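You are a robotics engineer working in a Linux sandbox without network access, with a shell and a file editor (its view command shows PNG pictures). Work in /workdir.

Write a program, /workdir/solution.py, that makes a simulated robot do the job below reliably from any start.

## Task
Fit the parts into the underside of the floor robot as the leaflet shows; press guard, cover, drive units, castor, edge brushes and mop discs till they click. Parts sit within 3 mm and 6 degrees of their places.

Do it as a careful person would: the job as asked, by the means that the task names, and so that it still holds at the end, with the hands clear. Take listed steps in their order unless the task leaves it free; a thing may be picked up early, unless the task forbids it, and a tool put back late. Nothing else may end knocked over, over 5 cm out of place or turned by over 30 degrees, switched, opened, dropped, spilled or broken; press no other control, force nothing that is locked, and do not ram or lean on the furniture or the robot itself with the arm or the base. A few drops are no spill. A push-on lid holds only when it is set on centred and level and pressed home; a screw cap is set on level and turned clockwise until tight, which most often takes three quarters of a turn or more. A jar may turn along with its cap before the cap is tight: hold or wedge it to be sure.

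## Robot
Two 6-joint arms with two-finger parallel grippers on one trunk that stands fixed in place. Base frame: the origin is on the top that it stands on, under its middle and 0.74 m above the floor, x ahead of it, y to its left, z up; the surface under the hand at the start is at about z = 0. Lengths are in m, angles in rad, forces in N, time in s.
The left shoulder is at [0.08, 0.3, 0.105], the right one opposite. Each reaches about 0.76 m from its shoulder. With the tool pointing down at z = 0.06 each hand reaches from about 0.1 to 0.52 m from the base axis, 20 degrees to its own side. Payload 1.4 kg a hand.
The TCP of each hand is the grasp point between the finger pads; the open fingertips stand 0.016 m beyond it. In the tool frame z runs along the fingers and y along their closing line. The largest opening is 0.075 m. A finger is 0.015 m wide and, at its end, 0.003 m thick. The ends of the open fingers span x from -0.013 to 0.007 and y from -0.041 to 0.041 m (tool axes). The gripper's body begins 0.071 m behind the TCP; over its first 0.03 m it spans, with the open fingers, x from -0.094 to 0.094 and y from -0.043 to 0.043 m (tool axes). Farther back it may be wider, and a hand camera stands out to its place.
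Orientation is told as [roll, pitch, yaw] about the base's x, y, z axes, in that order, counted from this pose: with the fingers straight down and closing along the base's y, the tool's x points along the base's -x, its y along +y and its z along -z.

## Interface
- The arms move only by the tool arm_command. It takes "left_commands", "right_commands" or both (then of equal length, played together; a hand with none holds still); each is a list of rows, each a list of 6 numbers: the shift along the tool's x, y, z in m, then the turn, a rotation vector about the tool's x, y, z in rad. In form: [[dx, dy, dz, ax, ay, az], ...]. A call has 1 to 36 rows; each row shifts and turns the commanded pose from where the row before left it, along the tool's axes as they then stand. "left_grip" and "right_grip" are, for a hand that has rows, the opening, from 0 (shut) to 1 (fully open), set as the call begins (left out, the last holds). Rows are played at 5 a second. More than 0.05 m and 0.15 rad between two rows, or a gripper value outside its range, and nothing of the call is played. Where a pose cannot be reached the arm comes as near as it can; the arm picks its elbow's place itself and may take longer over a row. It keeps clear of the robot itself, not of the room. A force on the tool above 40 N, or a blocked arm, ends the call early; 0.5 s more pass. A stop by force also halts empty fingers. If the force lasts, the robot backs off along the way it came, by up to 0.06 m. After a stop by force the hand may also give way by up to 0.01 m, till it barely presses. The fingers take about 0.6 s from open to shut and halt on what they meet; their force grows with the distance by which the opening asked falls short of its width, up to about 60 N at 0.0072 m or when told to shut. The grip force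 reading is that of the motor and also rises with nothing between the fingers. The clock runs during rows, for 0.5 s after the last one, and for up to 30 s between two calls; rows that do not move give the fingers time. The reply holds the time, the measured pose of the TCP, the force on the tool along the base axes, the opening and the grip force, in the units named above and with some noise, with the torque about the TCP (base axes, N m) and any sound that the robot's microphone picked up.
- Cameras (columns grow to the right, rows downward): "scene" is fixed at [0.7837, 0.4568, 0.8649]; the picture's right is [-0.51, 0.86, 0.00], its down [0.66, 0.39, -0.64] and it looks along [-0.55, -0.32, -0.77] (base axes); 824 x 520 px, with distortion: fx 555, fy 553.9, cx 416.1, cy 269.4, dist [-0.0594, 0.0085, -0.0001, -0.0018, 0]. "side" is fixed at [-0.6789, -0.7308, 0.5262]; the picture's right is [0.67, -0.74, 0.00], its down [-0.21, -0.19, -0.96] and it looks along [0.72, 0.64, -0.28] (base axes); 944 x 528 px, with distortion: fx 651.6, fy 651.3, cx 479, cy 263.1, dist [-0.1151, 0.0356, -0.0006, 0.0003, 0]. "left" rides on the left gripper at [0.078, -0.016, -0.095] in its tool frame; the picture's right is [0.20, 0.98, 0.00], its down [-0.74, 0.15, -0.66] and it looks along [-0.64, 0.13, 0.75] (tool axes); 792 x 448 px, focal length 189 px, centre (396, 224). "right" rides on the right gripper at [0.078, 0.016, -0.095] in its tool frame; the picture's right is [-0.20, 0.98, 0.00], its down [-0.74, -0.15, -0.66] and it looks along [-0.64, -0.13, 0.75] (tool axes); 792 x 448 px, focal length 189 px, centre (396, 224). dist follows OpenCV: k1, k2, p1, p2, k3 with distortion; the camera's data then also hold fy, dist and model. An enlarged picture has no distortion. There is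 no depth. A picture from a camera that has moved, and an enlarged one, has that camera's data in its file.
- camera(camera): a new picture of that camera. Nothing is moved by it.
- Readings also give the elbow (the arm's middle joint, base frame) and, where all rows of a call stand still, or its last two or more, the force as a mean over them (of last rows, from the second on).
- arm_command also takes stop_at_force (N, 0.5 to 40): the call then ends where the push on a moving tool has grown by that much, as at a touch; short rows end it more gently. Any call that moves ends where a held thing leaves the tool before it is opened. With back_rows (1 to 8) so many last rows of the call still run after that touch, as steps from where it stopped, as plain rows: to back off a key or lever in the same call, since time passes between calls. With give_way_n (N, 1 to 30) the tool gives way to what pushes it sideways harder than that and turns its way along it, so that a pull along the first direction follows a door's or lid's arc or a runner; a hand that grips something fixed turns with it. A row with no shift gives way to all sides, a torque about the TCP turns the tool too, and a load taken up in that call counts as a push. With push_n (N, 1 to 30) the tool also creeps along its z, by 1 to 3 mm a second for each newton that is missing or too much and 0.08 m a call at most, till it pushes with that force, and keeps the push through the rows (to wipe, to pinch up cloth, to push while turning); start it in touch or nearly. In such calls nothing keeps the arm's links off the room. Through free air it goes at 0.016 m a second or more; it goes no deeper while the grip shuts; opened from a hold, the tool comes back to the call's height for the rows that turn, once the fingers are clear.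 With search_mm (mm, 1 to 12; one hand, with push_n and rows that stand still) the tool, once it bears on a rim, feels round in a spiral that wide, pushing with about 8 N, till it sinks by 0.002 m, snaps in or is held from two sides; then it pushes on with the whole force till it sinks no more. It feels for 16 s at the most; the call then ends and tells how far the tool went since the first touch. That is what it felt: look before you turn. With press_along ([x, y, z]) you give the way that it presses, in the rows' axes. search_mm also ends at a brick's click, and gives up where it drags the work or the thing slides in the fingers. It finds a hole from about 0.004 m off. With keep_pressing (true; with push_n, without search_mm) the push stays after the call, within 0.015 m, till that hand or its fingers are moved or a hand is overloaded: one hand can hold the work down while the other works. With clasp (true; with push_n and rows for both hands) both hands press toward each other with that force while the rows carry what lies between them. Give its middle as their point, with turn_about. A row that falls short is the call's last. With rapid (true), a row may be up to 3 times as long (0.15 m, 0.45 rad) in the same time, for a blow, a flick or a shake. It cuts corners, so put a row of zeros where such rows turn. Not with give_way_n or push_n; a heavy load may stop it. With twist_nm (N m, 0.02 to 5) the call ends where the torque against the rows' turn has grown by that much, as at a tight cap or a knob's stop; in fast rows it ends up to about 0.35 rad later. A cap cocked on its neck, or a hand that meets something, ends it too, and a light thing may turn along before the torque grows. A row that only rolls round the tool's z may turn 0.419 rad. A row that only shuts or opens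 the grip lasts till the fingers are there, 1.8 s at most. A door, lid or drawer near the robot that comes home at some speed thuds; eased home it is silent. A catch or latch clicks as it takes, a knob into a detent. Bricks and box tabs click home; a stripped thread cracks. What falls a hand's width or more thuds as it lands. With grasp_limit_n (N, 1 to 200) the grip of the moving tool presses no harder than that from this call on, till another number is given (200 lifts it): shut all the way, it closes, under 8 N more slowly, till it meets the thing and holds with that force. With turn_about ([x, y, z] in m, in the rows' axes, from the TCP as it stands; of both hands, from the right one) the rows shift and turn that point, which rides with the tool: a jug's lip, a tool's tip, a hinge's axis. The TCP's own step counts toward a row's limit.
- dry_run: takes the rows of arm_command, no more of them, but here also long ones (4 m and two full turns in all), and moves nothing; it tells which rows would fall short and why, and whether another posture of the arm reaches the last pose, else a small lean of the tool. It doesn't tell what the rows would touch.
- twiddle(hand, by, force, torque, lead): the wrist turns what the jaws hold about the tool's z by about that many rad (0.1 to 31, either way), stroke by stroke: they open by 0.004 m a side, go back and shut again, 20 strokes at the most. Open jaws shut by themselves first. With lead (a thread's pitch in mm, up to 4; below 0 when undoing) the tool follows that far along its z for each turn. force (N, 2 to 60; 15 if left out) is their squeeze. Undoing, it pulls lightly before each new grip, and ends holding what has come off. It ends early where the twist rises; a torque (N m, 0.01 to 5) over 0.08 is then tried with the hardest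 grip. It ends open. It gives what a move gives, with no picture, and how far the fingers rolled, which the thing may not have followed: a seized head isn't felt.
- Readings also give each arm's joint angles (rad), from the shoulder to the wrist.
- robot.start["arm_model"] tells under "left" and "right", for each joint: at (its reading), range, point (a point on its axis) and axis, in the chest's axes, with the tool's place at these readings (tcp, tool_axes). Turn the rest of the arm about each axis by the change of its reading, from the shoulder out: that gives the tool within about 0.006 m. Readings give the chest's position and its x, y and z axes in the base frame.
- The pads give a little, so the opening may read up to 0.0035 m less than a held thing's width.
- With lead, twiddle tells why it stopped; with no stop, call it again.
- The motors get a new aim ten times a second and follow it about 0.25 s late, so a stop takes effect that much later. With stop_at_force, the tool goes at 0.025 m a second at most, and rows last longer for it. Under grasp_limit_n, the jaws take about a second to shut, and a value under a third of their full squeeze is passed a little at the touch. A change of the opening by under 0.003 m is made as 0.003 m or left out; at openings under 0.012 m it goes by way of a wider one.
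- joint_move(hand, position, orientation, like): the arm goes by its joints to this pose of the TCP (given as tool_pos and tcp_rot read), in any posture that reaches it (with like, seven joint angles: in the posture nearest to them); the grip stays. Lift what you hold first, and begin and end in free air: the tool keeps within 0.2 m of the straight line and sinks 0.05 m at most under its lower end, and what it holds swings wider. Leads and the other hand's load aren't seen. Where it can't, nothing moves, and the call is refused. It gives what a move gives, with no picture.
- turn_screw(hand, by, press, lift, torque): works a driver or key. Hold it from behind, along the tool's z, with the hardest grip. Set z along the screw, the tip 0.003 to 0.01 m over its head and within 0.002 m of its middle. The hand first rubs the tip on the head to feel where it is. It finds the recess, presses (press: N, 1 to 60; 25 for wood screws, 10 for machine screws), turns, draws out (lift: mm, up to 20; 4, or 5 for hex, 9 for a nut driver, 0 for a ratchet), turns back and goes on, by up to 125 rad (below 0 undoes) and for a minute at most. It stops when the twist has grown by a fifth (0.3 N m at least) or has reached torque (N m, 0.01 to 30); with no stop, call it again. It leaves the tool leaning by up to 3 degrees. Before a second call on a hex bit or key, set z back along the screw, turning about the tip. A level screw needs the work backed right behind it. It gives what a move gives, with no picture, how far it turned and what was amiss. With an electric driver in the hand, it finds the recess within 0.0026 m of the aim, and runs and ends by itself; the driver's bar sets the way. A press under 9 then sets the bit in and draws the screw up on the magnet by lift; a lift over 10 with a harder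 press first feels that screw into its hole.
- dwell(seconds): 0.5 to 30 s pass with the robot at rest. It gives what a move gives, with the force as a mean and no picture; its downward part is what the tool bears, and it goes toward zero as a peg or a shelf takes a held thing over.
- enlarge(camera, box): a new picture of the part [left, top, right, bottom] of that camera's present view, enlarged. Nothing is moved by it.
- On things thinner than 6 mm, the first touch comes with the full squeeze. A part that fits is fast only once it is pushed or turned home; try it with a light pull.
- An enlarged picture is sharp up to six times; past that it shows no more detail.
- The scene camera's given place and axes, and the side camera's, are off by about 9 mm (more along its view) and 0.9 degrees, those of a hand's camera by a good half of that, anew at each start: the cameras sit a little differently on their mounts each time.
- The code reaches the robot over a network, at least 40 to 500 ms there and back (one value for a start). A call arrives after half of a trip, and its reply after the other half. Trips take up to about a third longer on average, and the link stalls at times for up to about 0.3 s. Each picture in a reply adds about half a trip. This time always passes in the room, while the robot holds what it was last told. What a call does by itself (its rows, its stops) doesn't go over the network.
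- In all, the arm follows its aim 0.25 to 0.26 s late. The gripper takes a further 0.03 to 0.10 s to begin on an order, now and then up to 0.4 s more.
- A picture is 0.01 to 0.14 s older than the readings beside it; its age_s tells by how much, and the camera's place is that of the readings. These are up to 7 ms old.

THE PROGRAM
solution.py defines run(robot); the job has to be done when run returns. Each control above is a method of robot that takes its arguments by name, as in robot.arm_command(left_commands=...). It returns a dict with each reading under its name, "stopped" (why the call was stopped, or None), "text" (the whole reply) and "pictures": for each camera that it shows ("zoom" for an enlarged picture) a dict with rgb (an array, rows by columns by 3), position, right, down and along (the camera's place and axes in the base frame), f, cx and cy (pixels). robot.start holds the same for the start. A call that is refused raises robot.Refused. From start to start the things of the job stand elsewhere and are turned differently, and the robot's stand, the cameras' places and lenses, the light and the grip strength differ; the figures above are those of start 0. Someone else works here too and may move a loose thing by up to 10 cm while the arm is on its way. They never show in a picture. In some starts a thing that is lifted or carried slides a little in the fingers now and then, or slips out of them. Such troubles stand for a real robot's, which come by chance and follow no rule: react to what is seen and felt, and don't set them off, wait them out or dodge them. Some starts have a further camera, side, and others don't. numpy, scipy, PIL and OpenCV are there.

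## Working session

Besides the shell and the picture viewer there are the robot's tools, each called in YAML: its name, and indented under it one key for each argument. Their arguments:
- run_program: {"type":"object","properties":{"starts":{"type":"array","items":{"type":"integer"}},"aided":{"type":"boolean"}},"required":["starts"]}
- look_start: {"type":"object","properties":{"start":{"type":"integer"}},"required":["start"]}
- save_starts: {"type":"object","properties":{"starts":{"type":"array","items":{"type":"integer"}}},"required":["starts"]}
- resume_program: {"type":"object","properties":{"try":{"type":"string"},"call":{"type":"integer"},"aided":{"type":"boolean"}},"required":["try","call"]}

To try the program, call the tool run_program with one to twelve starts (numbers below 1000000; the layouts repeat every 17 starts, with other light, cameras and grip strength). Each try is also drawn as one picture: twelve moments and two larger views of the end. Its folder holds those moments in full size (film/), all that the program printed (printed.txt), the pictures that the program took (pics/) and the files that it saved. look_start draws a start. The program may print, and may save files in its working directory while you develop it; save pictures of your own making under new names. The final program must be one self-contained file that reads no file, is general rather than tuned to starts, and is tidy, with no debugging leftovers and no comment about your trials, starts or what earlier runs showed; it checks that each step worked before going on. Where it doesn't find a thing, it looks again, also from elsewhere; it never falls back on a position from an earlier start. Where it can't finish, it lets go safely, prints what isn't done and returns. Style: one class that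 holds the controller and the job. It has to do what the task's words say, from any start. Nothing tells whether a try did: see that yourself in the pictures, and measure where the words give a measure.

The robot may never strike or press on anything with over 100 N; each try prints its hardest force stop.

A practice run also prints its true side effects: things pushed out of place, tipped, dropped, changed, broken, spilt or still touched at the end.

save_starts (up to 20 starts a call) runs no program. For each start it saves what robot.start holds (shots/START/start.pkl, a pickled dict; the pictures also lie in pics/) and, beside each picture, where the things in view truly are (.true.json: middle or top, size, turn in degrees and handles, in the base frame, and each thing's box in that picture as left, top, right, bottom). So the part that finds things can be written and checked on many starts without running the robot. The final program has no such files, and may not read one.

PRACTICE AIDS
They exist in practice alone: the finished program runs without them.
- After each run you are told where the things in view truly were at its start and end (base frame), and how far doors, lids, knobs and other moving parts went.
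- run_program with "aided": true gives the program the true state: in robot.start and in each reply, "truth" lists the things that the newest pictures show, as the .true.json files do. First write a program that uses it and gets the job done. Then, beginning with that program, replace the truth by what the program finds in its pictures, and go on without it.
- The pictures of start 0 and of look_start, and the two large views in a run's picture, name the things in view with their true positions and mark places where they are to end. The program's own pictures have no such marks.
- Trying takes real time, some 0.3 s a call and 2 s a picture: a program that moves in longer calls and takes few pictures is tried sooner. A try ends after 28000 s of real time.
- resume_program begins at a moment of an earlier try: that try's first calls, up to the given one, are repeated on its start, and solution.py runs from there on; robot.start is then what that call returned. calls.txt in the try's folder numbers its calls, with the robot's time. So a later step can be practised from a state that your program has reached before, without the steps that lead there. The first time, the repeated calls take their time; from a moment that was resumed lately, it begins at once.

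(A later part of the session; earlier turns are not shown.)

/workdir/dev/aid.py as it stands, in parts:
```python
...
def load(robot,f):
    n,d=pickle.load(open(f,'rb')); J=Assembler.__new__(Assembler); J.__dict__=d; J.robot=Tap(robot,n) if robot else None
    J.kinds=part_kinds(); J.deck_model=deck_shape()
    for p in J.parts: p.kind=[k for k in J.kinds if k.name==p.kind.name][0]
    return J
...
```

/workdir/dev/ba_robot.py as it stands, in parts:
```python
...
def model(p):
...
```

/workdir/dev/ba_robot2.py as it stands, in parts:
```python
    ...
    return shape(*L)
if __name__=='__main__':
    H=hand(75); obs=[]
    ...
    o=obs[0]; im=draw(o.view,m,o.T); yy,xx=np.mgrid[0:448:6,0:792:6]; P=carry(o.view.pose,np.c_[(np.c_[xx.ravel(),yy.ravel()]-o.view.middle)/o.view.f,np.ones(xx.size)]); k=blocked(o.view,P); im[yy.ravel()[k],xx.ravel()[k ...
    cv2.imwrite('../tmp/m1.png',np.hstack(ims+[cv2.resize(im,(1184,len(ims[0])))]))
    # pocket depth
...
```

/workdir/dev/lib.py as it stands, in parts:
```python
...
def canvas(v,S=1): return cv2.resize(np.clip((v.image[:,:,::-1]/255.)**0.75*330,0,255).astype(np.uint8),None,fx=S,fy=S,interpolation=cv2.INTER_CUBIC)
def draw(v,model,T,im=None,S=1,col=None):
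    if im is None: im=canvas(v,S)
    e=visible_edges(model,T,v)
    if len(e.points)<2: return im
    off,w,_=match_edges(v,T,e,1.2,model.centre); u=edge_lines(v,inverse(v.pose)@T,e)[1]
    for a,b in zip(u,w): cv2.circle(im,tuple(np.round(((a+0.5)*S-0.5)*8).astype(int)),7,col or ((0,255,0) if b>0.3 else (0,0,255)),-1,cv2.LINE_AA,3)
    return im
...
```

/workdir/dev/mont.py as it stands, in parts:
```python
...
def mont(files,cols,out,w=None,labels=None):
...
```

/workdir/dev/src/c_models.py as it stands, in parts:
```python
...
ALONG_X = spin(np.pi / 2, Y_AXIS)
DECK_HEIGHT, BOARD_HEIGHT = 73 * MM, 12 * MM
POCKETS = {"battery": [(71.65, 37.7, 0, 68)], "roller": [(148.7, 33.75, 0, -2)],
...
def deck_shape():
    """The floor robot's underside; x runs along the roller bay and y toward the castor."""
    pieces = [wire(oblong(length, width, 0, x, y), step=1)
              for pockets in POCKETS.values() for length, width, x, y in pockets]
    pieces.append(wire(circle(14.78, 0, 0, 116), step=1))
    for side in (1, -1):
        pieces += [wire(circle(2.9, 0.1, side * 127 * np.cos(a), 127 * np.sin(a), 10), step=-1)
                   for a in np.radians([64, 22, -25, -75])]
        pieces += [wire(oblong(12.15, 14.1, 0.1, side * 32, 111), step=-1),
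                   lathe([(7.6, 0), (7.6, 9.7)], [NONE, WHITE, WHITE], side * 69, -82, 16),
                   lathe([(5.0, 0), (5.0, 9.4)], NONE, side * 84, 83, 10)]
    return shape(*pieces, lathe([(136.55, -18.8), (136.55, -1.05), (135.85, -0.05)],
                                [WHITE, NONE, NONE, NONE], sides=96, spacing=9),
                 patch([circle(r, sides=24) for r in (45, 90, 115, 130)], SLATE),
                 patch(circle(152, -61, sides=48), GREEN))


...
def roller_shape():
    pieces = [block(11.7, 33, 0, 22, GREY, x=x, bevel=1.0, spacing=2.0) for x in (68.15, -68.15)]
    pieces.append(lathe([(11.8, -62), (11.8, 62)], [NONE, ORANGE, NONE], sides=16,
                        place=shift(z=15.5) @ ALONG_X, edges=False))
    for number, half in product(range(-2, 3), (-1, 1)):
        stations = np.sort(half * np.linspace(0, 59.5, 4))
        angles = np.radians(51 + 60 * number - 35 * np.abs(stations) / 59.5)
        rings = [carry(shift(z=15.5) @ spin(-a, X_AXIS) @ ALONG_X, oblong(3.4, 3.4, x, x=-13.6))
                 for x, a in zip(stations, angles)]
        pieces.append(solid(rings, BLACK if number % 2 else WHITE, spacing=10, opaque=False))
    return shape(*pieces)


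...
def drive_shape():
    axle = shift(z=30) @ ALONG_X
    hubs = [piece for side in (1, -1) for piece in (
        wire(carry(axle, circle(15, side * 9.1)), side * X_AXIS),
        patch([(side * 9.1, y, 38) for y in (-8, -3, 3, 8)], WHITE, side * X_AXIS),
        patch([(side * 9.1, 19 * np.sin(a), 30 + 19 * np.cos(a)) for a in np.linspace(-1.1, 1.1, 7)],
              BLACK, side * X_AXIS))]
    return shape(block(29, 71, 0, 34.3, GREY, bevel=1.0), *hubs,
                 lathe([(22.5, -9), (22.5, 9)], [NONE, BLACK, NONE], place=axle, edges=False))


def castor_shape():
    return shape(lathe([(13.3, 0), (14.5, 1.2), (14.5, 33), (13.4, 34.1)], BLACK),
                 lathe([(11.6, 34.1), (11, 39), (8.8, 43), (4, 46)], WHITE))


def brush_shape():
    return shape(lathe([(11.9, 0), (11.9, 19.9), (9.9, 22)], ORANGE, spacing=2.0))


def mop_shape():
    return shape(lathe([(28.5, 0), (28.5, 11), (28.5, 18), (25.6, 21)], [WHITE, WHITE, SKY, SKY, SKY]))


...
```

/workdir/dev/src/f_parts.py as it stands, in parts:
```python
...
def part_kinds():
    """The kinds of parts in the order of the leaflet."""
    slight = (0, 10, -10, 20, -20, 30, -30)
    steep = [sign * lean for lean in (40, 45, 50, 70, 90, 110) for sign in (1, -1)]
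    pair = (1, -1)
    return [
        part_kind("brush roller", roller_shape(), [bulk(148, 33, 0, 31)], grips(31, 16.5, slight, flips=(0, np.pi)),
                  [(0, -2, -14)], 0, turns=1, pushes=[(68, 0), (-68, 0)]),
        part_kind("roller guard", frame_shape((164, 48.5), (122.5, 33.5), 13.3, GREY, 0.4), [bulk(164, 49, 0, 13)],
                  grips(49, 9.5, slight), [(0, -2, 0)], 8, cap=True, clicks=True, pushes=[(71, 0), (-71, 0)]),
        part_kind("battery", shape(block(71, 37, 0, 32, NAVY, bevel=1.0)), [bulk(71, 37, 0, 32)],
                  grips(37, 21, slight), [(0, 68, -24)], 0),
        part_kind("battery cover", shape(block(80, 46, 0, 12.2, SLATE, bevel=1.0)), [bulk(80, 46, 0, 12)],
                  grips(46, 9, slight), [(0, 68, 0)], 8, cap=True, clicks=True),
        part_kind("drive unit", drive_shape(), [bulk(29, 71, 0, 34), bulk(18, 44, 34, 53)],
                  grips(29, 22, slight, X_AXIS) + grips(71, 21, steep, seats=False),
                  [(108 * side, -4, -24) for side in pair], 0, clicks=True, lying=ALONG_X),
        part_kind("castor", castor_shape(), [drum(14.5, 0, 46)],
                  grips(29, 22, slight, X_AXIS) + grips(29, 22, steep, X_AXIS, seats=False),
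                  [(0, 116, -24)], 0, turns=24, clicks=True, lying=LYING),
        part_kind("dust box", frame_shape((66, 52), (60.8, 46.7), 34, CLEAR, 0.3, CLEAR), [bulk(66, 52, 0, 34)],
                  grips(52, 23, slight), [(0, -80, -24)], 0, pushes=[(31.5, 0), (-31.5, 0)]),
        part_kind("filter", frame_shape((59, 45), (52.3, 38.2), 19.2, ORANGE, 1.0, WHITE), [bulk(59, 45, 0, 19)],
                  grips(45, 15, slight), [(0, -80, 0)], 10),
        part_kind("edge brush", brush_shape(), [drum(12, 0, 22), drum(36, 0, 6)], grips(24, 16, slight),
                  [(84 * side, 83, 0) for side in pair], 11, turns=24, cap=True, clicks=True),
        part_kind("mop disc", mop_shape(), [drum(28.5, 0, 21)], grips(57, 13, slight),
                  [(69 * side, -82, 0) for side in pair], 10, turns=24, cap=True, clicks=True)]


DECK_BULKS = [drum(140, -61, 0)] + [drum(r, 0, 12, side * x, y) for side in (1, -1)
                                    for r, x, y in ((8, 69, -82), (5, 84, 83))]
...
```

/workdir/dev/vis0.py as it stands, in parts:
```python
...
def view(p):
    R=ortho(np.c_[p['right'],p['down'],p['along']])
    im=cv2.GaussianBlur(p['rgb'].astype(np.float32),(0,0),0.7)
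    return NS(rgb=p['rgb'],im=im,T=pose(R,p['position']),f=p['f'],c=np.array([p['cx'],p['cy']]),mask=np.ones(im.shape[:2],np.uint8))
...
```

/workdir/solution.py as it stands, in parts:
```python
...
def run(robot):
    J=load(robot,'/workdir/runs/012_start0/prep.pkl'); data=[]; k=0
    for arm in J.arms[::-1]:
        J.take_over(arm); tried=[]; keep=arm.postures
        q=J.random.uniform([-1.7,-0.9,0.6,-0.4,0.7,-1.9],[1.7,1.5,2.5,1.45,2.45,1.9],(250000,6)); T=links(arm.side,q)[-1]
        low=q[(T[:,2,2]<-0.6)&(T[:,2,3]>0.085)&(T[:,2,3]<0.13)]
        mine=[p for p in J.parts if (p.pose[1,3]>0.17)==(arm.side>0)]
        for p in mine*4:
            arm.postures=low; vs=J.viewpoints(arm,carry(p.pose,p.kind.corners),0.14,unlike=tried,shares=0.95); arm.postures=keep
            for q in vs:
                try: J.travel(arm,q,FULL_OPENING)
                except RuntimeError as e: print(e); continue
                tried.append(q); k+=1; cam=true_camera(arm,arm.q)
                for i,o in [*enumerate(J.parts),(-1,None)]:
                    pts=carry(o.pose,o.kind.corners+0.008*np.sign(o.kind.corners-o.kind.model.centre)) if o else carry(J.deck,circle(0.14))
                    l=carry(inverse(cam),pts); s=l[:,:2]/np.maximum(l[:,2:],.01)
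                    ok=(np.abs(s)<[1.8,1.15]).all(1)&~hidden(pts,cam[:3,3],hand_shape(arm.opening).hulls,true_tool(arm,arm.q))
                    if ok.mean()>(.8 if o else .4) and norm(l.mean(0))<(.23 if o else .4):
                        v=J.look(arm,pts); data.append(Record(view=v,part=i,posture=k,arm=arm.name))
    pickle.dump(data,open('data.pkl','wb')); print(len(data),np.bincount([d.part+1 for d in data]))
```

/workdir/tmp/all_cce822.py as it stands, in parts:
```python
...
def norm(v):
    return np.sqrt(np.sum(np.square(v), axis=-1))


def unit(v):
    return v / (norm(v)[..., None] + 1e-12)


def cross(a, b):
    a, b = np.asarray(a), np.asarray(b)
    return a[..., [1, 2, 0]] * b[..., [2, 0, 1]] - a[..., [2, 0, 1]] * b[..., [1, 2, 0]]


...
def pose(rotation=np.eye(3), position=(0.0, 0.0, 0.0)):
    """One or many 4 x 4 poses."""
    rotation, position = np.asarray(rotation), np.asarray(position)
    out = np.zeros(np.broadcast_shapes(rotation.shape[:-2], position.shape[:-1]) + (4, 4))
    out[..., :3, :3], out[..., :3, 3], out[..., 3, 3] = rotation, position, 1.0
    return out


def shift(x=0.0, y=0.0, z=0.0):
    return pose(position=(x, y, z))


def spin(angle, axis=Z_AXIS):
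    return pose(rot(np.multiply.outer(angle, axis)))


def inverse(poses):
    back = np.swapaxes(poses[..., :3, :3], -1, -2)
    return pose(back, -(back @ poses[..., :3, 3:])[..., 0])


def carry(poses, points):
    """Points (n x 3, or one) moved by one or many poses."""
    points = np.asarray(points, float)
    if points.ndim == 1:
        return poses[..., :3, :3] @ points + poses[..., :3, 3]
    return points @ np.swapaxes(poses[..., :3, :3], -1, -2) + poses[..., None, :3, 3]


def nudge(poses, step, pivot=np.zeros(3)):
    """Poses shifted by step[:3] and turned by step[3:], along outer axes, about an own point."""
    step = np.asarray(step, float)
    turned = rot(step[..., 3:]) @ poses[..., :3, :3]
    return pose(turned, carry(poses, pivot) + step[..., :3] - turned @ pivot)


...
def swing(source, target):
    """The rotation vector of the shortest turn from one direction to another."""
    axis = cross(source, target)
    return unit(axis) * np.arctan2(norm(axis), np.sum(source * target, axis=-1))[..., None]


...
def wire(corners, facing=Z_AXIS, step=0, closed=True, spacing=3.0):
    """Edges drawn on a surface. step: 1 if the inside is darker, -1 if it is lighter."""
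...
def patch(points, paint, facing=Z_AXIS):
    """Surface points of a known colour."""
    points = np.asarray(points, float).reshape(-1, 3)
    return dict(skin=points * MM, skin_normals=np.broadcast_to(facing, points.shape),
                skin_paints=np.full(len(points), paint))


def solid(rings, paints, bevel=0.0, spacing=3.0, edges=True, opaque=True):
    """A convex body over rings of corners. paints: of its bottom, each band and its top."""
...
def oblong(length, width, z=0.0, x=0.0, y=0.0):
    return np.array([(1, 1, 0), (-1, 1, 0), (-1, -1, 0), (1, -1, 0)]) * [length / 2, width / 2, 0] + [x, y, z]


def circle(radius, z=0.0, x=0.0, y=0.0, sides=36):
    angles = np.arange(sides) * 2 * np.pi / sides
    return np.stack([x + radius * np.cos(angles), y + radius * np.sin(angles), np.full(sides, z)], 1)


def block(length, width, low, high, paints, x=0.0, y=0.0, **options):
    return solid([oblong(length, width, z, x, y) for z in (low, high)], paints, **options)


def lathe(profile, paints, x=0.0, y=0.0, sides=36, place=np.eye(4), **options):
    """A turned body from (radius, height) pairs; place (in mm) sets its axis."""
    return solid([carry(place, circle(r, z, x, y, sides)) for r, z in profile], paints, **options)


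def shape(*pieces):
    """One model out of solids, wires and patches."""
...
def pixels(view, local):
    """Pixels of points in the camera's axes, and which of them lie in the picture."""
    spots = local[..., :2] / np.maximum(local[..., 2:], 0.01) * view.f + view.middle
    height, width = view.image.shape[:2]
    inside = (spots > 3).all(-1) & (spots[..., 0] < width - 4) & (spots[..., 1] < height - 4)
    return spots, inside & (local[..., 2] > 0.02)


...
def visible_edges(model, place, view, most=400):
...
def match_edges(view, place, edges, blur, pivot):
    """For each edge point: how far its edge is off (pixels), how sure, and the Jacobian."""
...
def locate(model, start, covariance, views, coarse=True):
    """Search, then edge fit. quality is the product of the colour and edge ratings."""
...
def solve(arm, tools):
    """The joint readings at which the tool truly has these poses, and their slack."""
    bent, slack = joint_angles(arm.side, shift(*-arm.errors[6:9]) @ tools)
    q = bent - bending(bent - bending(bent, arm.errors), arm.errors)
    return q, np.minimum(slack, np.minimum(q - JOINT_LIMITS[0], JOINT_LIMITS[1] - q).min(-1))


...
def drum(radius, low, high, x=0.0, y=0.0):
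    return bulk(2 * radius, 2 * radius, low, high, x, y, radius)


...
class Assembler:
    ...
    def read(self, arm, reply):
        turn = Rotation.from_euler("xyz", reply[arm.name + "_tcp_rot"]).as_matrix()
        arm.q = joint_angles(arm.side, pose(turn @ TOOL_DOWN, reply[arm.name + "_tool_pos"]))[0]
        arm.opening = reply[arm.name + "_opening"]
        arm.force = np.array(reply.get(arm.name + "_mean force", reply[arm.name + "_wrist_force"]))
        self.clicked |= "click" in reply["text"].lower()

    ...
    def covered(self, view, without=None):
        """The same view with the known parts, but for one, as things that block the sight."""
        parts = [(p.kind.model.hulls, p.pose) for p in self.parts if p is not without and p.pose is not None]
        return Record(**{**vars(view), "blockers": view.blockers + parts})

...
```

resume_program:
  try: "012_start0"
  call: 55

```text
start 0: the program ran to its end; ended at 640 s after 197 calls; force stops 0; side effects: none; picture: runs/014_start0/film.png
truly, at the start (base frame, m): floor robot middle [0.343, 0.17, 0.049], turned -90.0 degrees; brush roller middle [0.455, 0.416, 0.028], turned 101.0 degrees; battery pack middle [0.292, 0.421, 0.028], turned 178.0 degrees; dust box middle [0.33, -0.04, 0.029], turned -90.0 degrees; filter cassette middle [0.485, -0.18, 0.022], turned -17.0 degrees; roller guard middle [0.375, 0.44, 0.019], turned -90.0 degrees; battery cover middle [0.195, 0.39, 0.018], turned 149.0 degrees; drive unit middle [0.435, -0.02, 0.039], turned -90.0 degrees; edge brush middle [0.287, 0.5, 0.023], turned -90.0 degrees; mop disc middle [0.144, -0.072, 0.011], turned -118.0 degrees; drive unit middle [0.427, -0.09, 0.026], turned 44.0 degrees; edge brush middle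 [0.207, 0.534, 0.023], turned -81.0 degrees; mop disc middle [0.256, -0.038, 0.023], turned -6.0 degrees; ball castor middle [0.382, -0.191, 0.026], turned -141.0 degrees; floor robot board middle [0.335, 0.17, 0.006], turned -90.0 degrees; floor robot leaflet middle [0.612, 0.173, 0.133], turned -91.0 degrees
truly, at the end (base frame, m): floor robot middle [0.343, 0.17, 0.049], turned -90.0 degrees; brush roller middle [0.455, 0.416, 0.028], turned 101.0 degrees; battery pack middle [0.292, 0.421, 0.028], turned 178.0 degrees; dust box middle [0.33, -0.04, 0.029], turned -90.0 degrees; filter cassette middle [0.485, -0.18, 0.022], turned -17.0 degrees; roller guard middle [0.375, 0.44, 0.019], turned -90.0 degrees; battery cover middle [0.195, 0.39, 0.018], turned 149.0 degrees; drive unit middle [0.435, -0.02, 0.039], turned -90.0 degrees; edge brush middle [0.287, 0.5, 0.023], turned -90.0 degrees; mop disc middle [0.144, -0.072, 0.011], turned -118.0 degrees; drive unit middle [0.427, -0.09, 0.026], turned 44.0 degrees; edge brush middle [0.207, 0.534, 0.023], turned -81.0 degrees; mop disc middle [0.256, -0.038, 0.023], turned -6.0 degrees; ball castor middle [0.382, -0.191, 0.026], turned -141.0 degrees; thumb nut middle [-0.028, 0.505, -0.22], turned -90.0 degrees; teal card box right front ear middle [-0.027, 0.363, -0.103], turned to -0.0 degrees (shut 90.0, open 0.0)
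truly, parts that move: teal card box right lid wing turns from 90 (shut) to 0 (open) degrees: 0 at the start, 0 to 0 on the way, 0 at the end; teal card box right front ear turns from 90 (shut) to 0 (open) degrees: -0 at the start, -0 to -0 on the way, -0 at the end; teal card box right side turns from 90 (shut) to 0 (open) degrees: 0 at the start, 0 to 0 on the way, 0 at the end
100 [14  5 10  8  6  4  8  9  8  5  5  6  7  5]
```

```bash
cd /workdir/dev; cat > ba_joint.py <<'E'
from aid import *
import sys
J=load(None,'/workdir/runs/012_start0/prep.pkl')
obs=[]
for r in ('013','014'):
    for d in pickle.load(open(f'/workdir/runs/{r}_start0/data.pkl','rb')): d.posture=(r,d.posture); obs.append(d)
def roller(p):
    pieces=[block(p.t,p.w,p.z0,p.h,GREY,x=s*(p.l-p.t)/2,bevel=p.b,spacing=2.0) for s in (1,-1)]
    pieces.append(lathe([(11.8,-62),(11.8,62)],[NONE,ORANGE,NONE],sides=16,place=shift(z=15.5)@ALONG_X,edges=False))
    for number,half in product(range(-2,3),(-1,1)):
        stations=np.sort(half*np.linspace(0,p.sl,4)); angles=np.radians(p.a0*5+60*number-p.a1*5*np.abs(stations)/p.sl)
        rings=[carry(shift(z=p.az)@spin(-a,X_AXIS)@ALONG_X,oblong(p.sh,p.sw,x,x=-p.ro+p.sh/2)) for x,a in zip(stations,angles)]
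        pieces.append(solid(rings,BLACK if number%2 else WHITE,spacing=10,opaque=False))
    return shape(*pieces)
def frame(paint): return lambda p: shape(block(p.l,p.w,0,p.h,[NONE,paint,NONE],bevel=p.b),wire(oblong(p.il,p.iw,p.h)),patch(wire(oblong((p.l+p.il)/2,(p.w+p.iw)/2,p.h),spacing=10)['points']/MM,paint))
def box(paint): return lambda p: shape(block(p.l,p.w,0,p.h,paint,bevel=p.b))
def drive(p):
    axle=shift(z=p.hz)@ALONG_X
    return shape(block(p.w,p.l,0,p.h,GREY,bevel=p.b),*[wire(carry(axle,circle(p.hr,s*p.hx)),s*X_AXIS) for s in (1,-1)],lathe([(p.r,-p.t),(p.r,p.t)],[NONE,BLACK,NONE],place=axle,edges=False))
def castor(p): return shape(lathe([(p.r0,0),(p.r,p.z0),(p.r,p.z1),(p.r1,p.z2)],BLACK),lathe([(p.r2,p.z2),(p.r3,39),(p.r4,43),(4,p.h)],WHITE))
def brush(p): return shape(lathe([(p.r,p.z0),(p.r,p.z1),(p.r1,p.h)],ORANGE,spacing=2.0))
def mop(p): return shape(lathe([(p.r0,p.z0),(p.r,p.z1),(p.r,p.z2),(p.r1,p.h)],[WHITE,WHITE,SKY,SKY,SKY]))
S={'brush roller':(roller,dict(l=148,t=11.7,w=33,z0=0,h=22,b=1,sl=59.5,a0=10.2,a1=7,az=15.5,sh=3.4,sw=3.4,ro=15.3)),
'roller guard':(frame(GREY),dict(l=164,w=48.5,h=13.3,il=122.5,iw=33.5,b=.4)),'battery':(box(NAVY),dict(l=71,w=37,h=32,b=1)),'battery cover':(box(SLATE),dict(l=80,w=46,h=12.2,b=1)),
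'drive unit':(drive,dict(l=71,w=29,h=34.3,b=1,hz=30,hr=15,hx=9.1,r=22.5,t=9)),'castor':(castor,dict(r0=13.3,r=14.5,z0=1.2,z1=33,r1=13.4,z2=34.1,r2=11.6,r3=11,r4=8.8,h=46)),
'dust box':(frame(CLEAR),dict(l=66,w=52,h=34,il=60.8,iw=46.7,b=.3)),'filter':(frame(ORANGE),dict(l=59,w=45,h=19.2,il=52.3,iw=38.2,b=1)),
'edge brush':(brush,dict(r=11.9,z0=0,z1=19.9,r1=9.9,h=22)),'mop disc':(mop,dict(r0=28.5,r=28.5,z0=0,z1=11,z2=18,r1=25.6,h=21))}
def init():
    for o in obs: o.nominal=o.view.pose.copy()
    for i,p in enumerate(J.parts):
        vs=[J.covered(o.view,p) for o in obs if o.part==i]
        starts=[p.pose] if p.tilt<45 else [shift(*carry(p.pose,p.kind.model.centre))@spin(a)@pose(p.pose[:3,:3])@shift(*-p.kind.model.centre) for a in np.arange(4)*np.pi/2]
        f=max((locate(p.kind.model,s,np.diag([.003,.003,.002,.003,.003,.04])**2,vs) for s in starts),key=lambda f:f.quality); p.pose=f.pose
    for o in obs: o.view=J.covered(o.view,J.parts[o.part] if o.part>=0 else None); o.view.blockers+= [(J.deck_model.hulls,J.deck)] if o.part>=0 else []
def adjust(blurs,fixed=('b',)):
    keys=[(n,k) for n in S for k in S[n][1] if k not in fixed]; post=sorted({o.posture for o in obs})
    nP=len(J.parts); N=len(keys)+6*nP+6*len(post)+1; iP=len(keys); iC=iP+6*nP
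    for blur in blurs:
        H=np.zeros((N,N)); g=np.zeros(N); H[range(iP),range(iP)]=0.5; H[-1,-1]=1e4
        M={n:(b(Record(**p)),{k:b(Record(**{**p,k:p[k]+1e-4})) for k in p if k not in fixed}) for n,(b,p) in S.items()}
        for j,key in enumerate(post):
            o=[o for o in obs if o.posture==key][0]; W=np.array([1e-3]*3+[.004]*3)**-2; ix=iC+6*j+np.arange(6); H[ix,ix]+=W; g[ix]+=W*gap(o.view.pose,o.nominal)
        for i,p in enumerate(J.parts):
            m=M[p.kind.name][0]; ix=iP+6*i+np.arange(6); up=np.argmax(np.abs(p.pose[2,:3])); w=swing(p.pose[:3,up]*np.sign(p.pose[2,up]),Z_AXIS)
            H[ix[3:],ix[3:]]+=[1e8,1e8,1e2]; g[ix[3:5]]+=1e8*w[:2]
            low=carry(p.pose,m.corners)[:,2].min() if p.tilt>45 else p.pose[2,3]
            v=np.zeros(N); v[ix[2]]=1; onb=low>0.006; v[-1]=-1
            r=(J.zb if onb else J.zb-.012)-low; wz=(2e-4 if onb and p.tilt<45 else 7e-4)**-2; H+=wz*np.outer(v,v); g+=wz*v*r
        for o in obs:
            m,ms=(J.deck_model,{}) if o.part<0 else M[J.parts[o.part].kind.name]; T=J.deck if o.part<0 else J.parts[o.part].pose
            e=visible_edges(m,T,o.view,2000)
            if len(e.points)<10: o.q=0; continue
            r,w,Jm=match_edges(o.view,T,e,blur,m.centre); o.q=np.average(w,weights=e.weight); w=w*e.weight/(2*blur**2)
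            Jc=-np.c_[Jm[:,:3],cross(carry(T,e.points)-o.view.pose[:3,3],Jm[:,:3])]; ix=list(iC+6*post.index(o.posture)+np.arange(6)); cols=[Jc]
            if o.part>=0:
                ix+=list(iP+6*o.part+np.arange(6)); cols.append(Jm)
                for k,x in ms.items():
                    if len(x.points)==len(m.points):
                        db=(x.bevel-m.bevel)[e.index,None]*np.where(e.rim[:,None],e.outward,unit(m.normals[e.index].sum(1)))
                        ix.append(keys.index((J.parts[o.part].kind.name,k))); cols.append(((((x.points-m.points)[e.index]+db)/1e-4@T[:3,:3].T)*Jm[:,:3]).sum(1)[:,None])
            A=np.hstack(cols); H[np.ix_(ix,ix)]+=A.T@(w[:,None]*A); g[ix]+=A.T@(w*r)
        x=np.linalg.solve(H,g); J.zb+=x[-1]
        for (n,k),d in zip(keys,x): S[n][1][k]+=d
        for i,p in enumerate(J.parts): p.pose=nudge(p.pose,x[iP+6*i:][:6],M[p.kind.name][0].centre)
        for o in obs: o.view.pose=nudge(o.view.pose,x[iC+6*post.index(o.posture):][:6])
    sd=dict(zip(keys,np.sqrt(np.diag(np.linalg.inv(H)))))
    for n,(b,p) in S.items(): print(n,' '.join(f'{k}={v:.2f}'+('?' if sd.get((n,k),0)>.25 else '') for k,v in p.items()),f'q={np.mean([o.q for o in obs if o.part>=0 and J.parts[o.part].kind.name==n]):.2f}')
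    print('zb',J.zb*1e3,'cam rms',np.std([gap(o.nominal,o.view.pose) for o in obs],0)*1e3,np.mean([gap(o.nominal,o.view.pose) for o in obs],0)*1e3)
def show(name,n=4,out='../tmp/m1.png',skip=0):
    b,p=S[name]; os_=sorted([o for o in obs if o.part>=0 and J.parts[o.part].kind.name==name],key=lambda o:-o.view.f/norm(o.view.pose[:3,3]-J.parts[o.part].pose[:3,3]))
    return [draw(o.view,b(Record(**p)),J.parts[o.part].pose) for o in os_[skip:skip+n]]
if __name__=='__main__':
    init(); J.zb=.012; adjust((6,4,4,3,2,2,1.5,1.5)); adjust((1.5,1.5,1,1,1),())
    pickle.dump((obs,J.parts,J.zb,{n:p for n,(b,p) in S.items()}),open('../tmp/joint.pkl','wb'))
    mont(show('brush roller',2)+show('roller guard',2),2,'../tmp/m1.png',792)
E
time python3 ba_joint.py
```

```text
brush roller l=148.51 t=11.64 w=33.00? z0=-0.96? h=20.58? b=1.00 sl=59.53 a0=11.01 a1=6.88 az=15.19? sh=3.91 sw=3.13 ro=15.26 q=0.69
roller guard l=166.29? w=49.14 h=12.60 il=124.56 iw=35.32 b=0.40 q=0.87
battery l=70.63 w=36.68 h=31.71 b=1.00 q=0.79
battery cover l=79.94 w=45.99 h=12.19 b=1.00 q=0.74
drive unit l=70.58 w=28.74 h=33.51 b=1.00 hz=28.89 hr=15.16 hx=9.10 r=22.50? t=9.00? q=0.72
castor r0=12.78 r=14.21 z0=1.40 z1=32.82 r1=13.24 z2=33.81 r2=11.48 r3=10.77 r4=8.31 h=45.64 q=0.72
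dust box l=65.55 w=51.65 h=33.50 il=60.92 iw=46.69 b=0.30 q=0.71
filter l=57.94 w=44.09 h=18.41 il=51.02 iw=37.33 b=1.00 q=0.79
edge brush r=12.08 z0=0.42? z1=20.50? r1=10.06 h=22.59? q=0.77
mop disc r0=28.07 r=28.61 z0=0.98 z1=12.11 z2=18.08 r1=25.61 h=21.14 q=0.70
zb 10.787004021034717 cam rms [0.82 1.11 0.91 4.49 3.2  4.17] [ 1.12  0.02  0.54  0.51 -5.15 -1.24]
brush roller l=148.49 t=11.94 w=33.00? z0=-0.83? h=21.33? b=1.73 sl=59.44 a0=10.90 a1=6.74 az=15.58? sh=4.10 sw=3.18 ro=15.27 q=0.65
roller guard l=165.96 w=49.00 h=12.69 il=124.41 iw=35.28 b=0.20 q=0.88
battery l=70.63 w=36.67 h=31.72 b=0.99 q=0.78
battery cover l=79.83 w=45.89 h=11.88 b=0.58 q=0.75
drive unit l=70.69 w=28.83 h=33.78 b=1.37 hz=29.01 hr=15.14 hx=9.09 r=22.50? t=9.00? q=0.71
castor r0=12.80 r=14.25 z0=1.43 z1=32.87 r1=13.29 z2=33.86 r2=11.50 r3=10.80 r4=8.33 h=45.70 q=0.67
dust box l=65.41 w=51.52 h=33.45 il=60.91 iw=46.72 b=0.04 q=0.70
filter l=58.16 w=44.27 h=18.80 il=51.31 iw=37.54 b=1.45 q=0.82
edge brush r=12.08 z0=0.23 z1=20.30 r1=10.06 h=22.37 q=0.76
mop disc r0=28.07 r=28.61 z0=0.92 z1=12.04 z2=18.01 r1=25.61 h=21.06 q=0.70
zb 10.8060591807793 cam rms [0.85 1.21 1.05 4.76 3.41 4.1 ] [ 1.24  0.1   0.55  0.34 -5.6  -1.  ]
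real	0m49.751s
user	0m47.968s
sys	0m1.192s
```

View /workdir/tmp/m1.png

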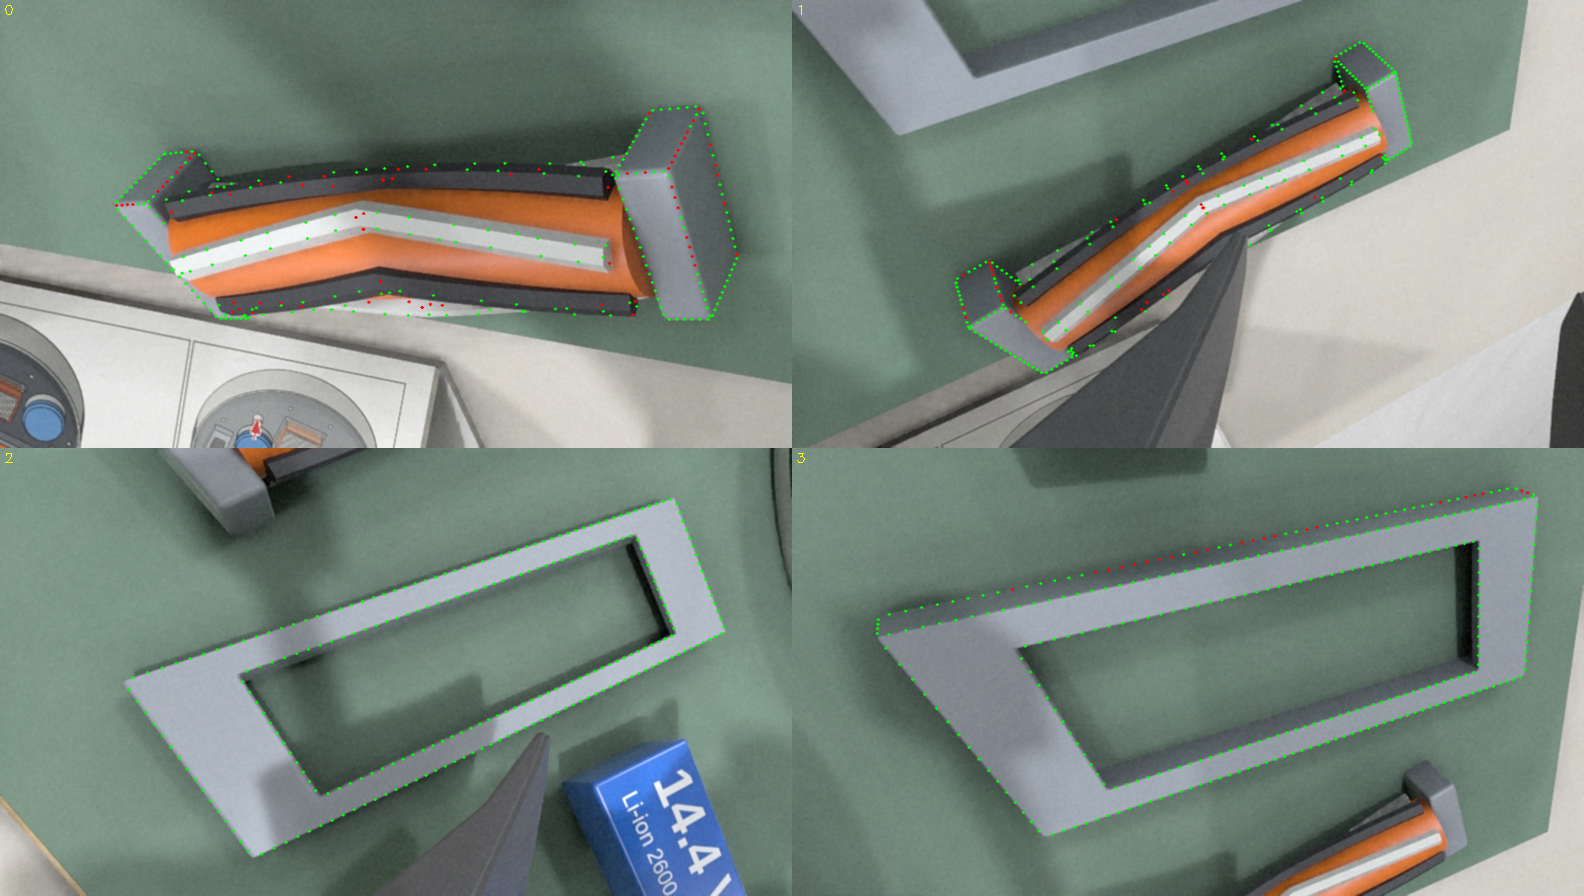

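```bash
cd /workdir/dev; python3 - <<'E'
s=open('ba_joint.py').read()
s=s.replace("w=33,z0=0","w=32.4,z0=0").replace("iw=33.5","iw=34.8").replace("a0=10.2","a0=10.9")
s=s.replace("        x=np.linalg.solve(H,g)","""        for key,val in PIN.items(): j=keys.index(key); H[j,j]+=400; g[j]+=400*(val-S[key[0]][1][key[1]])
        x=np.linalg.solve(H,g)""")
s=s.replace("def init():","PIN={('brush roller','l'):147.8,('brush roller','z0'):0,('roller guard','l'):164,('battery','l'):70.7,('battery cover','l'):79.8,('drive unit','l'):70.7,('dust box','l'):65.75,('filter','l'):58.8,('edge brush','z0'):0,('mop disc','r'):28.5}\ndef init():")
s=s.replace("mont(show('brush roller',2)+show('roller guard',2),2,'../tmp/m1.png',792)","mont([im[:,100:692] for n in ('filter','dust box','edge brush','mop disc','drive unit','castor') for im in show(n,2)],4,'../tmp/m1.png',450)")
open('ba_joint.py','w').write(s)
E
python3 ba_joint.py | tail -11
```

```text
brush roller l=147.75 t=12.04 w=32.53 z0=-0.00 h=21.92 b=1.57 sl=59.09 a0=10.92 a1=6.75 az=16.36 sh=4.31 sw=3.17 ro=15.16 q=0.65
roller guard l=164.09 w=48.42 h=12.88 il=123.29 iw=34.98 b=-0.12 q=0.87
battery l=70.68 w=36.69 h=31.74 b=1.07 q=0.78
battery cover l=79.80 w=45.86 h=11.81 b=0.51 q=0.75
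drive unit l=70.70 w=28.83 h=33.80 b=1.32 hz=29.04 hr=15.14 hx=9.10 r=22.50? t=9.00? q=0.71
castor r0=12.87 r=14.29 z0=1.43 z1=32.93 r1=13.33 z2=33.92 r2=11.53 r3=10.83 r4=8.43 h=45.79 q=0.66
dust box l=65.65 w=51.68 h=33.34 il=60.95 iw=46.75 b=0.22 q=0.72
filter l=58.65 w=44.54 h=18.30 il=51.79 iw=37.14 b=1.09 q=0.82
edge brush r=12.09 z0=0.00 z1=20.08 r1=10.06 h=22.14 q=0.76
mop disc r0=28.08 r=28.61 z0=0.78 z1=11.90 z2=17.87 r1=25.61 h=20.92 q=0.70
zb 10.952884624228895 cam rms [0.84 1.19 1.16 4.85 3.43 4.14] [ 1.24  0.07  0.61  0.25 -5.71 -0.91]
```

View /workdir/tmp/m1.png

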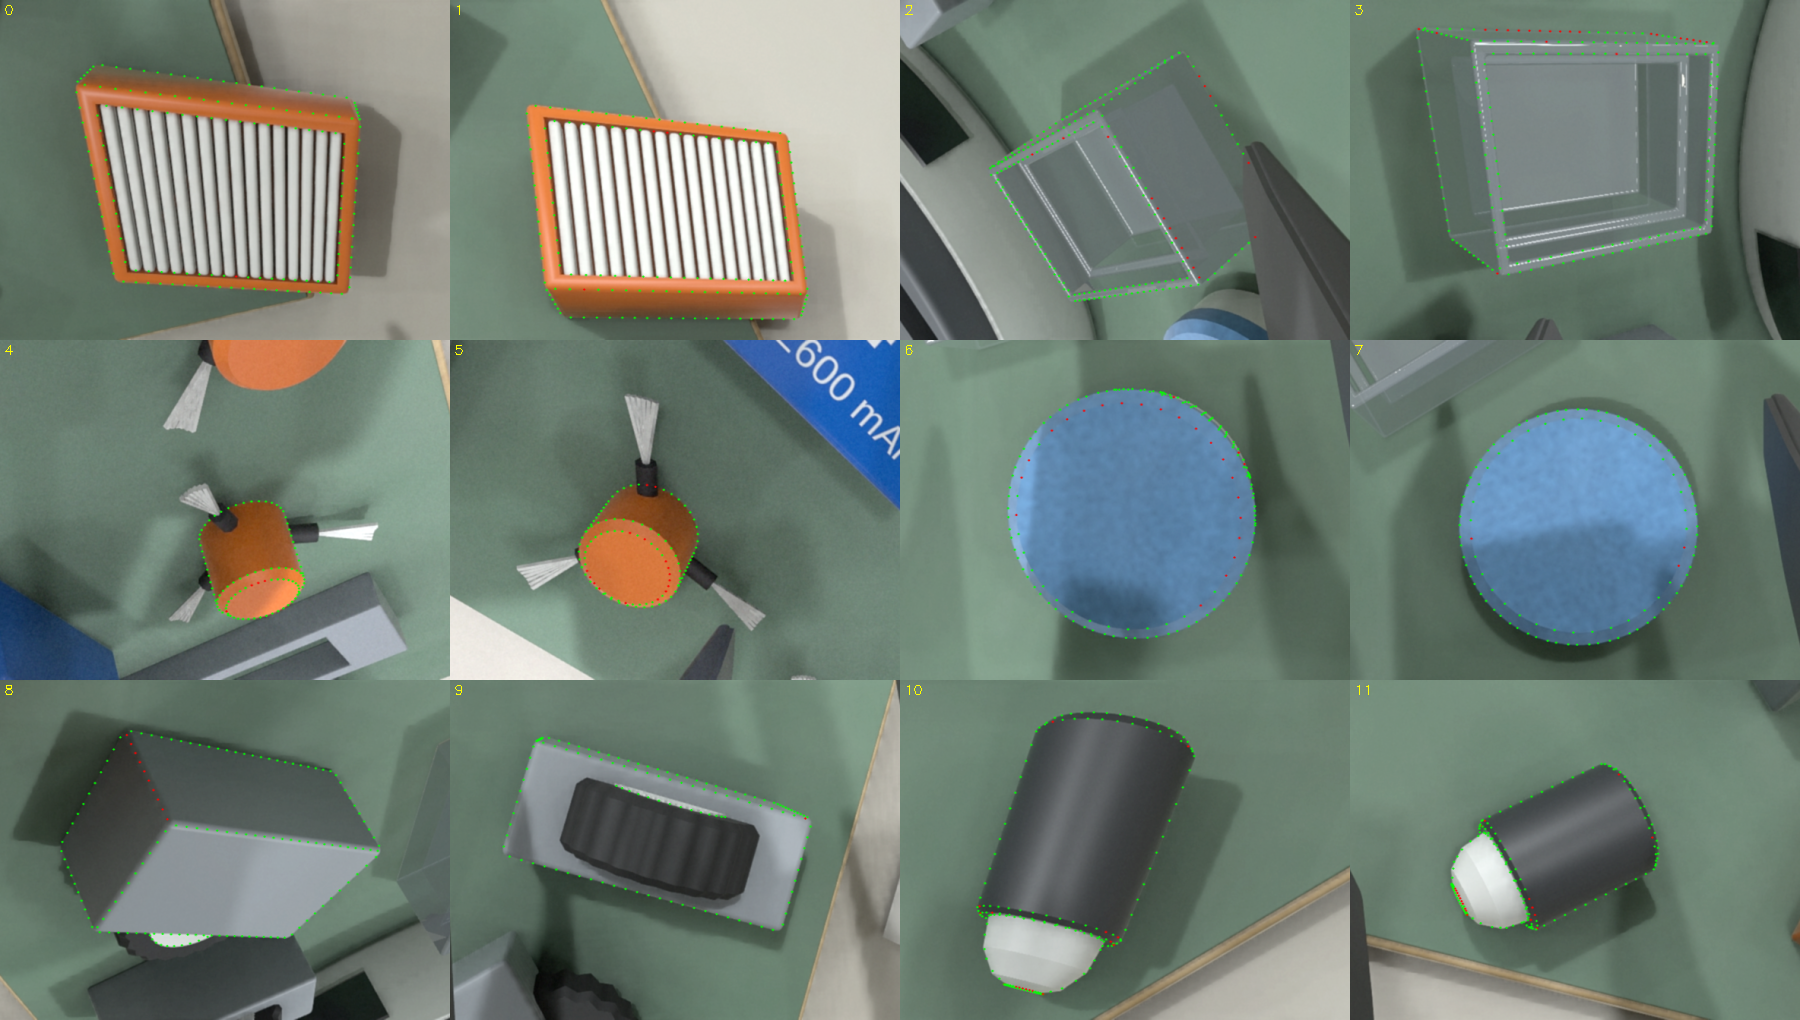

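```bash
cd /workdir/dev; python3 - <<'E'
def sub(f,a,b,n=1):
    s=open(f).read(); assert a in s,(f,a); open(f,'w').write(s.replace(a,b) if n==0 else s.replace(a,b,n))
f='src/c_models.py'
sub(f,"73 * MM, 12 * MM","74 * MM, 12 * MM"); sub(f,"circle(152, -61","circle(152, -62")
sub(f,"block(11.7, 33, 0, 22, GREY, x=x, bevel=1.0, spacing=2.0) for x in (68.15, -68.15)","block(12, 32.55, 0, 21.9, GREY, x=x, bevel=1.5, spacing=2.0) for x in (67.9, -67.9)")
sub(f,"place=shift(z=15.5) @ ALONG_X","place=shift(z=16.2) @ ALONG_X")
sub(f,"59.5","59.1",0); sub(f,"51 + 60 * number - 35 *","54.6 + 60 * number - 33.8 *")
sub(f,"shift(z=15.5) @ spin(-a, X_AXIS) @ ALONG_X, oblong(3.4, 3.4, x, x=-13.6)","shift(z=16.2) @ spin(-a, X_AXIS) @ ALONG_X, oblong(4.3, 3.2, x, x=-13)")
sub(f,"axle = shift(z=30)","axle = shift(z=29)"); sub(f,"circle(15, side * 9.1)","circle(15.1, side * 9.1)"); sub(f,"30 + 19 * np.cos(a)","29 + 19 * np.cos(a)")
sub(f,"block(29, 71, 0, 34.3, GREY, bevel=1.0)","block(28.8, 70.7, 0, 33.8, GREY, bevel=1.3)"); sub(f,"[(22.5, -9), (22.5, 9)]","[(23.5, -9), (23.5, 9)]")
sub(f,"[(13.3, 0), (14.5, 1.2), (14.5, 33), (13.4, 34.1)]","[(12.9, 0), (14.3, 1.4), (14.3, 32.9), (13.3, 33.9)]")
sub(f,"[(11.6, 34.1), (11, 39), (8.8, 43), (4, 46)]","[(11.5, 33.9), (10.8, 39), (8.4, 43), (4, 45.8)]")
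sub(f,"[(11.9, 0), (11.9, 19.9), (9.9, 22)]","[(12.1, 0), (12.1, 20.1), (10.05, 22.1)]")
sub(f,"[(28.5, 0), (28.5, 11), (28.5, 18), (25.6, 21)]","[(28.1, 0.5), (28.6, 11.9), (28.6, 17.9), (25.6, 20.9)]")
f='src/f_parts.py'
sub(f,"(164, 48.5), (122.5, 33.5), 13.3, GREY, 0.4","(164.1, 48.45), (123.3, 35), 12.9, GREY, 0.0")
sub(f,"block(71, 37, 0, 32, NAVY, bevel=1.0)","block(70.7, 36.7, 0, 31.8, NAVY, bevel=1.0)")
sub(f,"block(80, 46, 0, 12.2, SLATE, bevel=1.0)","block(79.8, 45.85, 0, 11.8, SLATE, bevel=0.5)")
sub(f,"(66, 52), (60.8, 46.7), 34, CLEAR, 0.3","(65.7, 51.7), (60.95, 46.75), 33.6, CLEAR, 0.2")
sub(f,"(59, 45), (52.3, 38.2), 19.2, ORANGE, 1.0","(58.7, 44.6), (51.8, 37.3), 18.5, ORANGE, 1.1")
sub(f,"drum(140, -61, 0)","drum(140, -62, 0)")
E
cat > t.py <<'E'
from aid import *
obs,parts,zb,S=pickle.load(open('../tmp/joint.pkl','rb')); ims=[]
for name in('edge brush','dust box'):
  c=[o for o in obs if o.part>=0 and parts[o.part].kind.name==name]
  c.sort(key=lambda o:unit(o.view.pose[:3,3]-parts[o.part].pose[:3,3])[2])
  for o in c[:3]:
    T=parts[o.part].pose; im=canvas(o.view,2)
    for z,col in ((0,(0,255,0)),(5,(255,0,0)),(10,(0,0,255)),(15,(255,255,0))) if name[0]=='e' else ((18,(0,255,0)),(21,(255,0,0)),(24,(0,0,255)),(27,(255,255,0))):
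        pts=circle(12.1,z,sides=30) *MM if name[0]=='e' else wire(oblong(60.9,46.7,z),spacing=5)['points']
        for u in pixels(o.view,carry(inverse(o.view.pose)@T,pts))[0]: cv2.circle(im,tuple(((u+.5)*2).astype(int)),2,col,-1)
    u=(pixels(o.view,carry(inverse(o.view.pose)@T,[0,0,.011 if name[0]=='e' else .022]))[0]*2).astype(int); h=230 if name[0]=='e' else 300
    ims.append(cv2.getRectSubPix(im,(2*h,2*h),(float(u[0]),float(u[1]))))
mont(ims,3,'../tmp/m1.png',520)
E
python3 t.py
```

```text
(no output)
```

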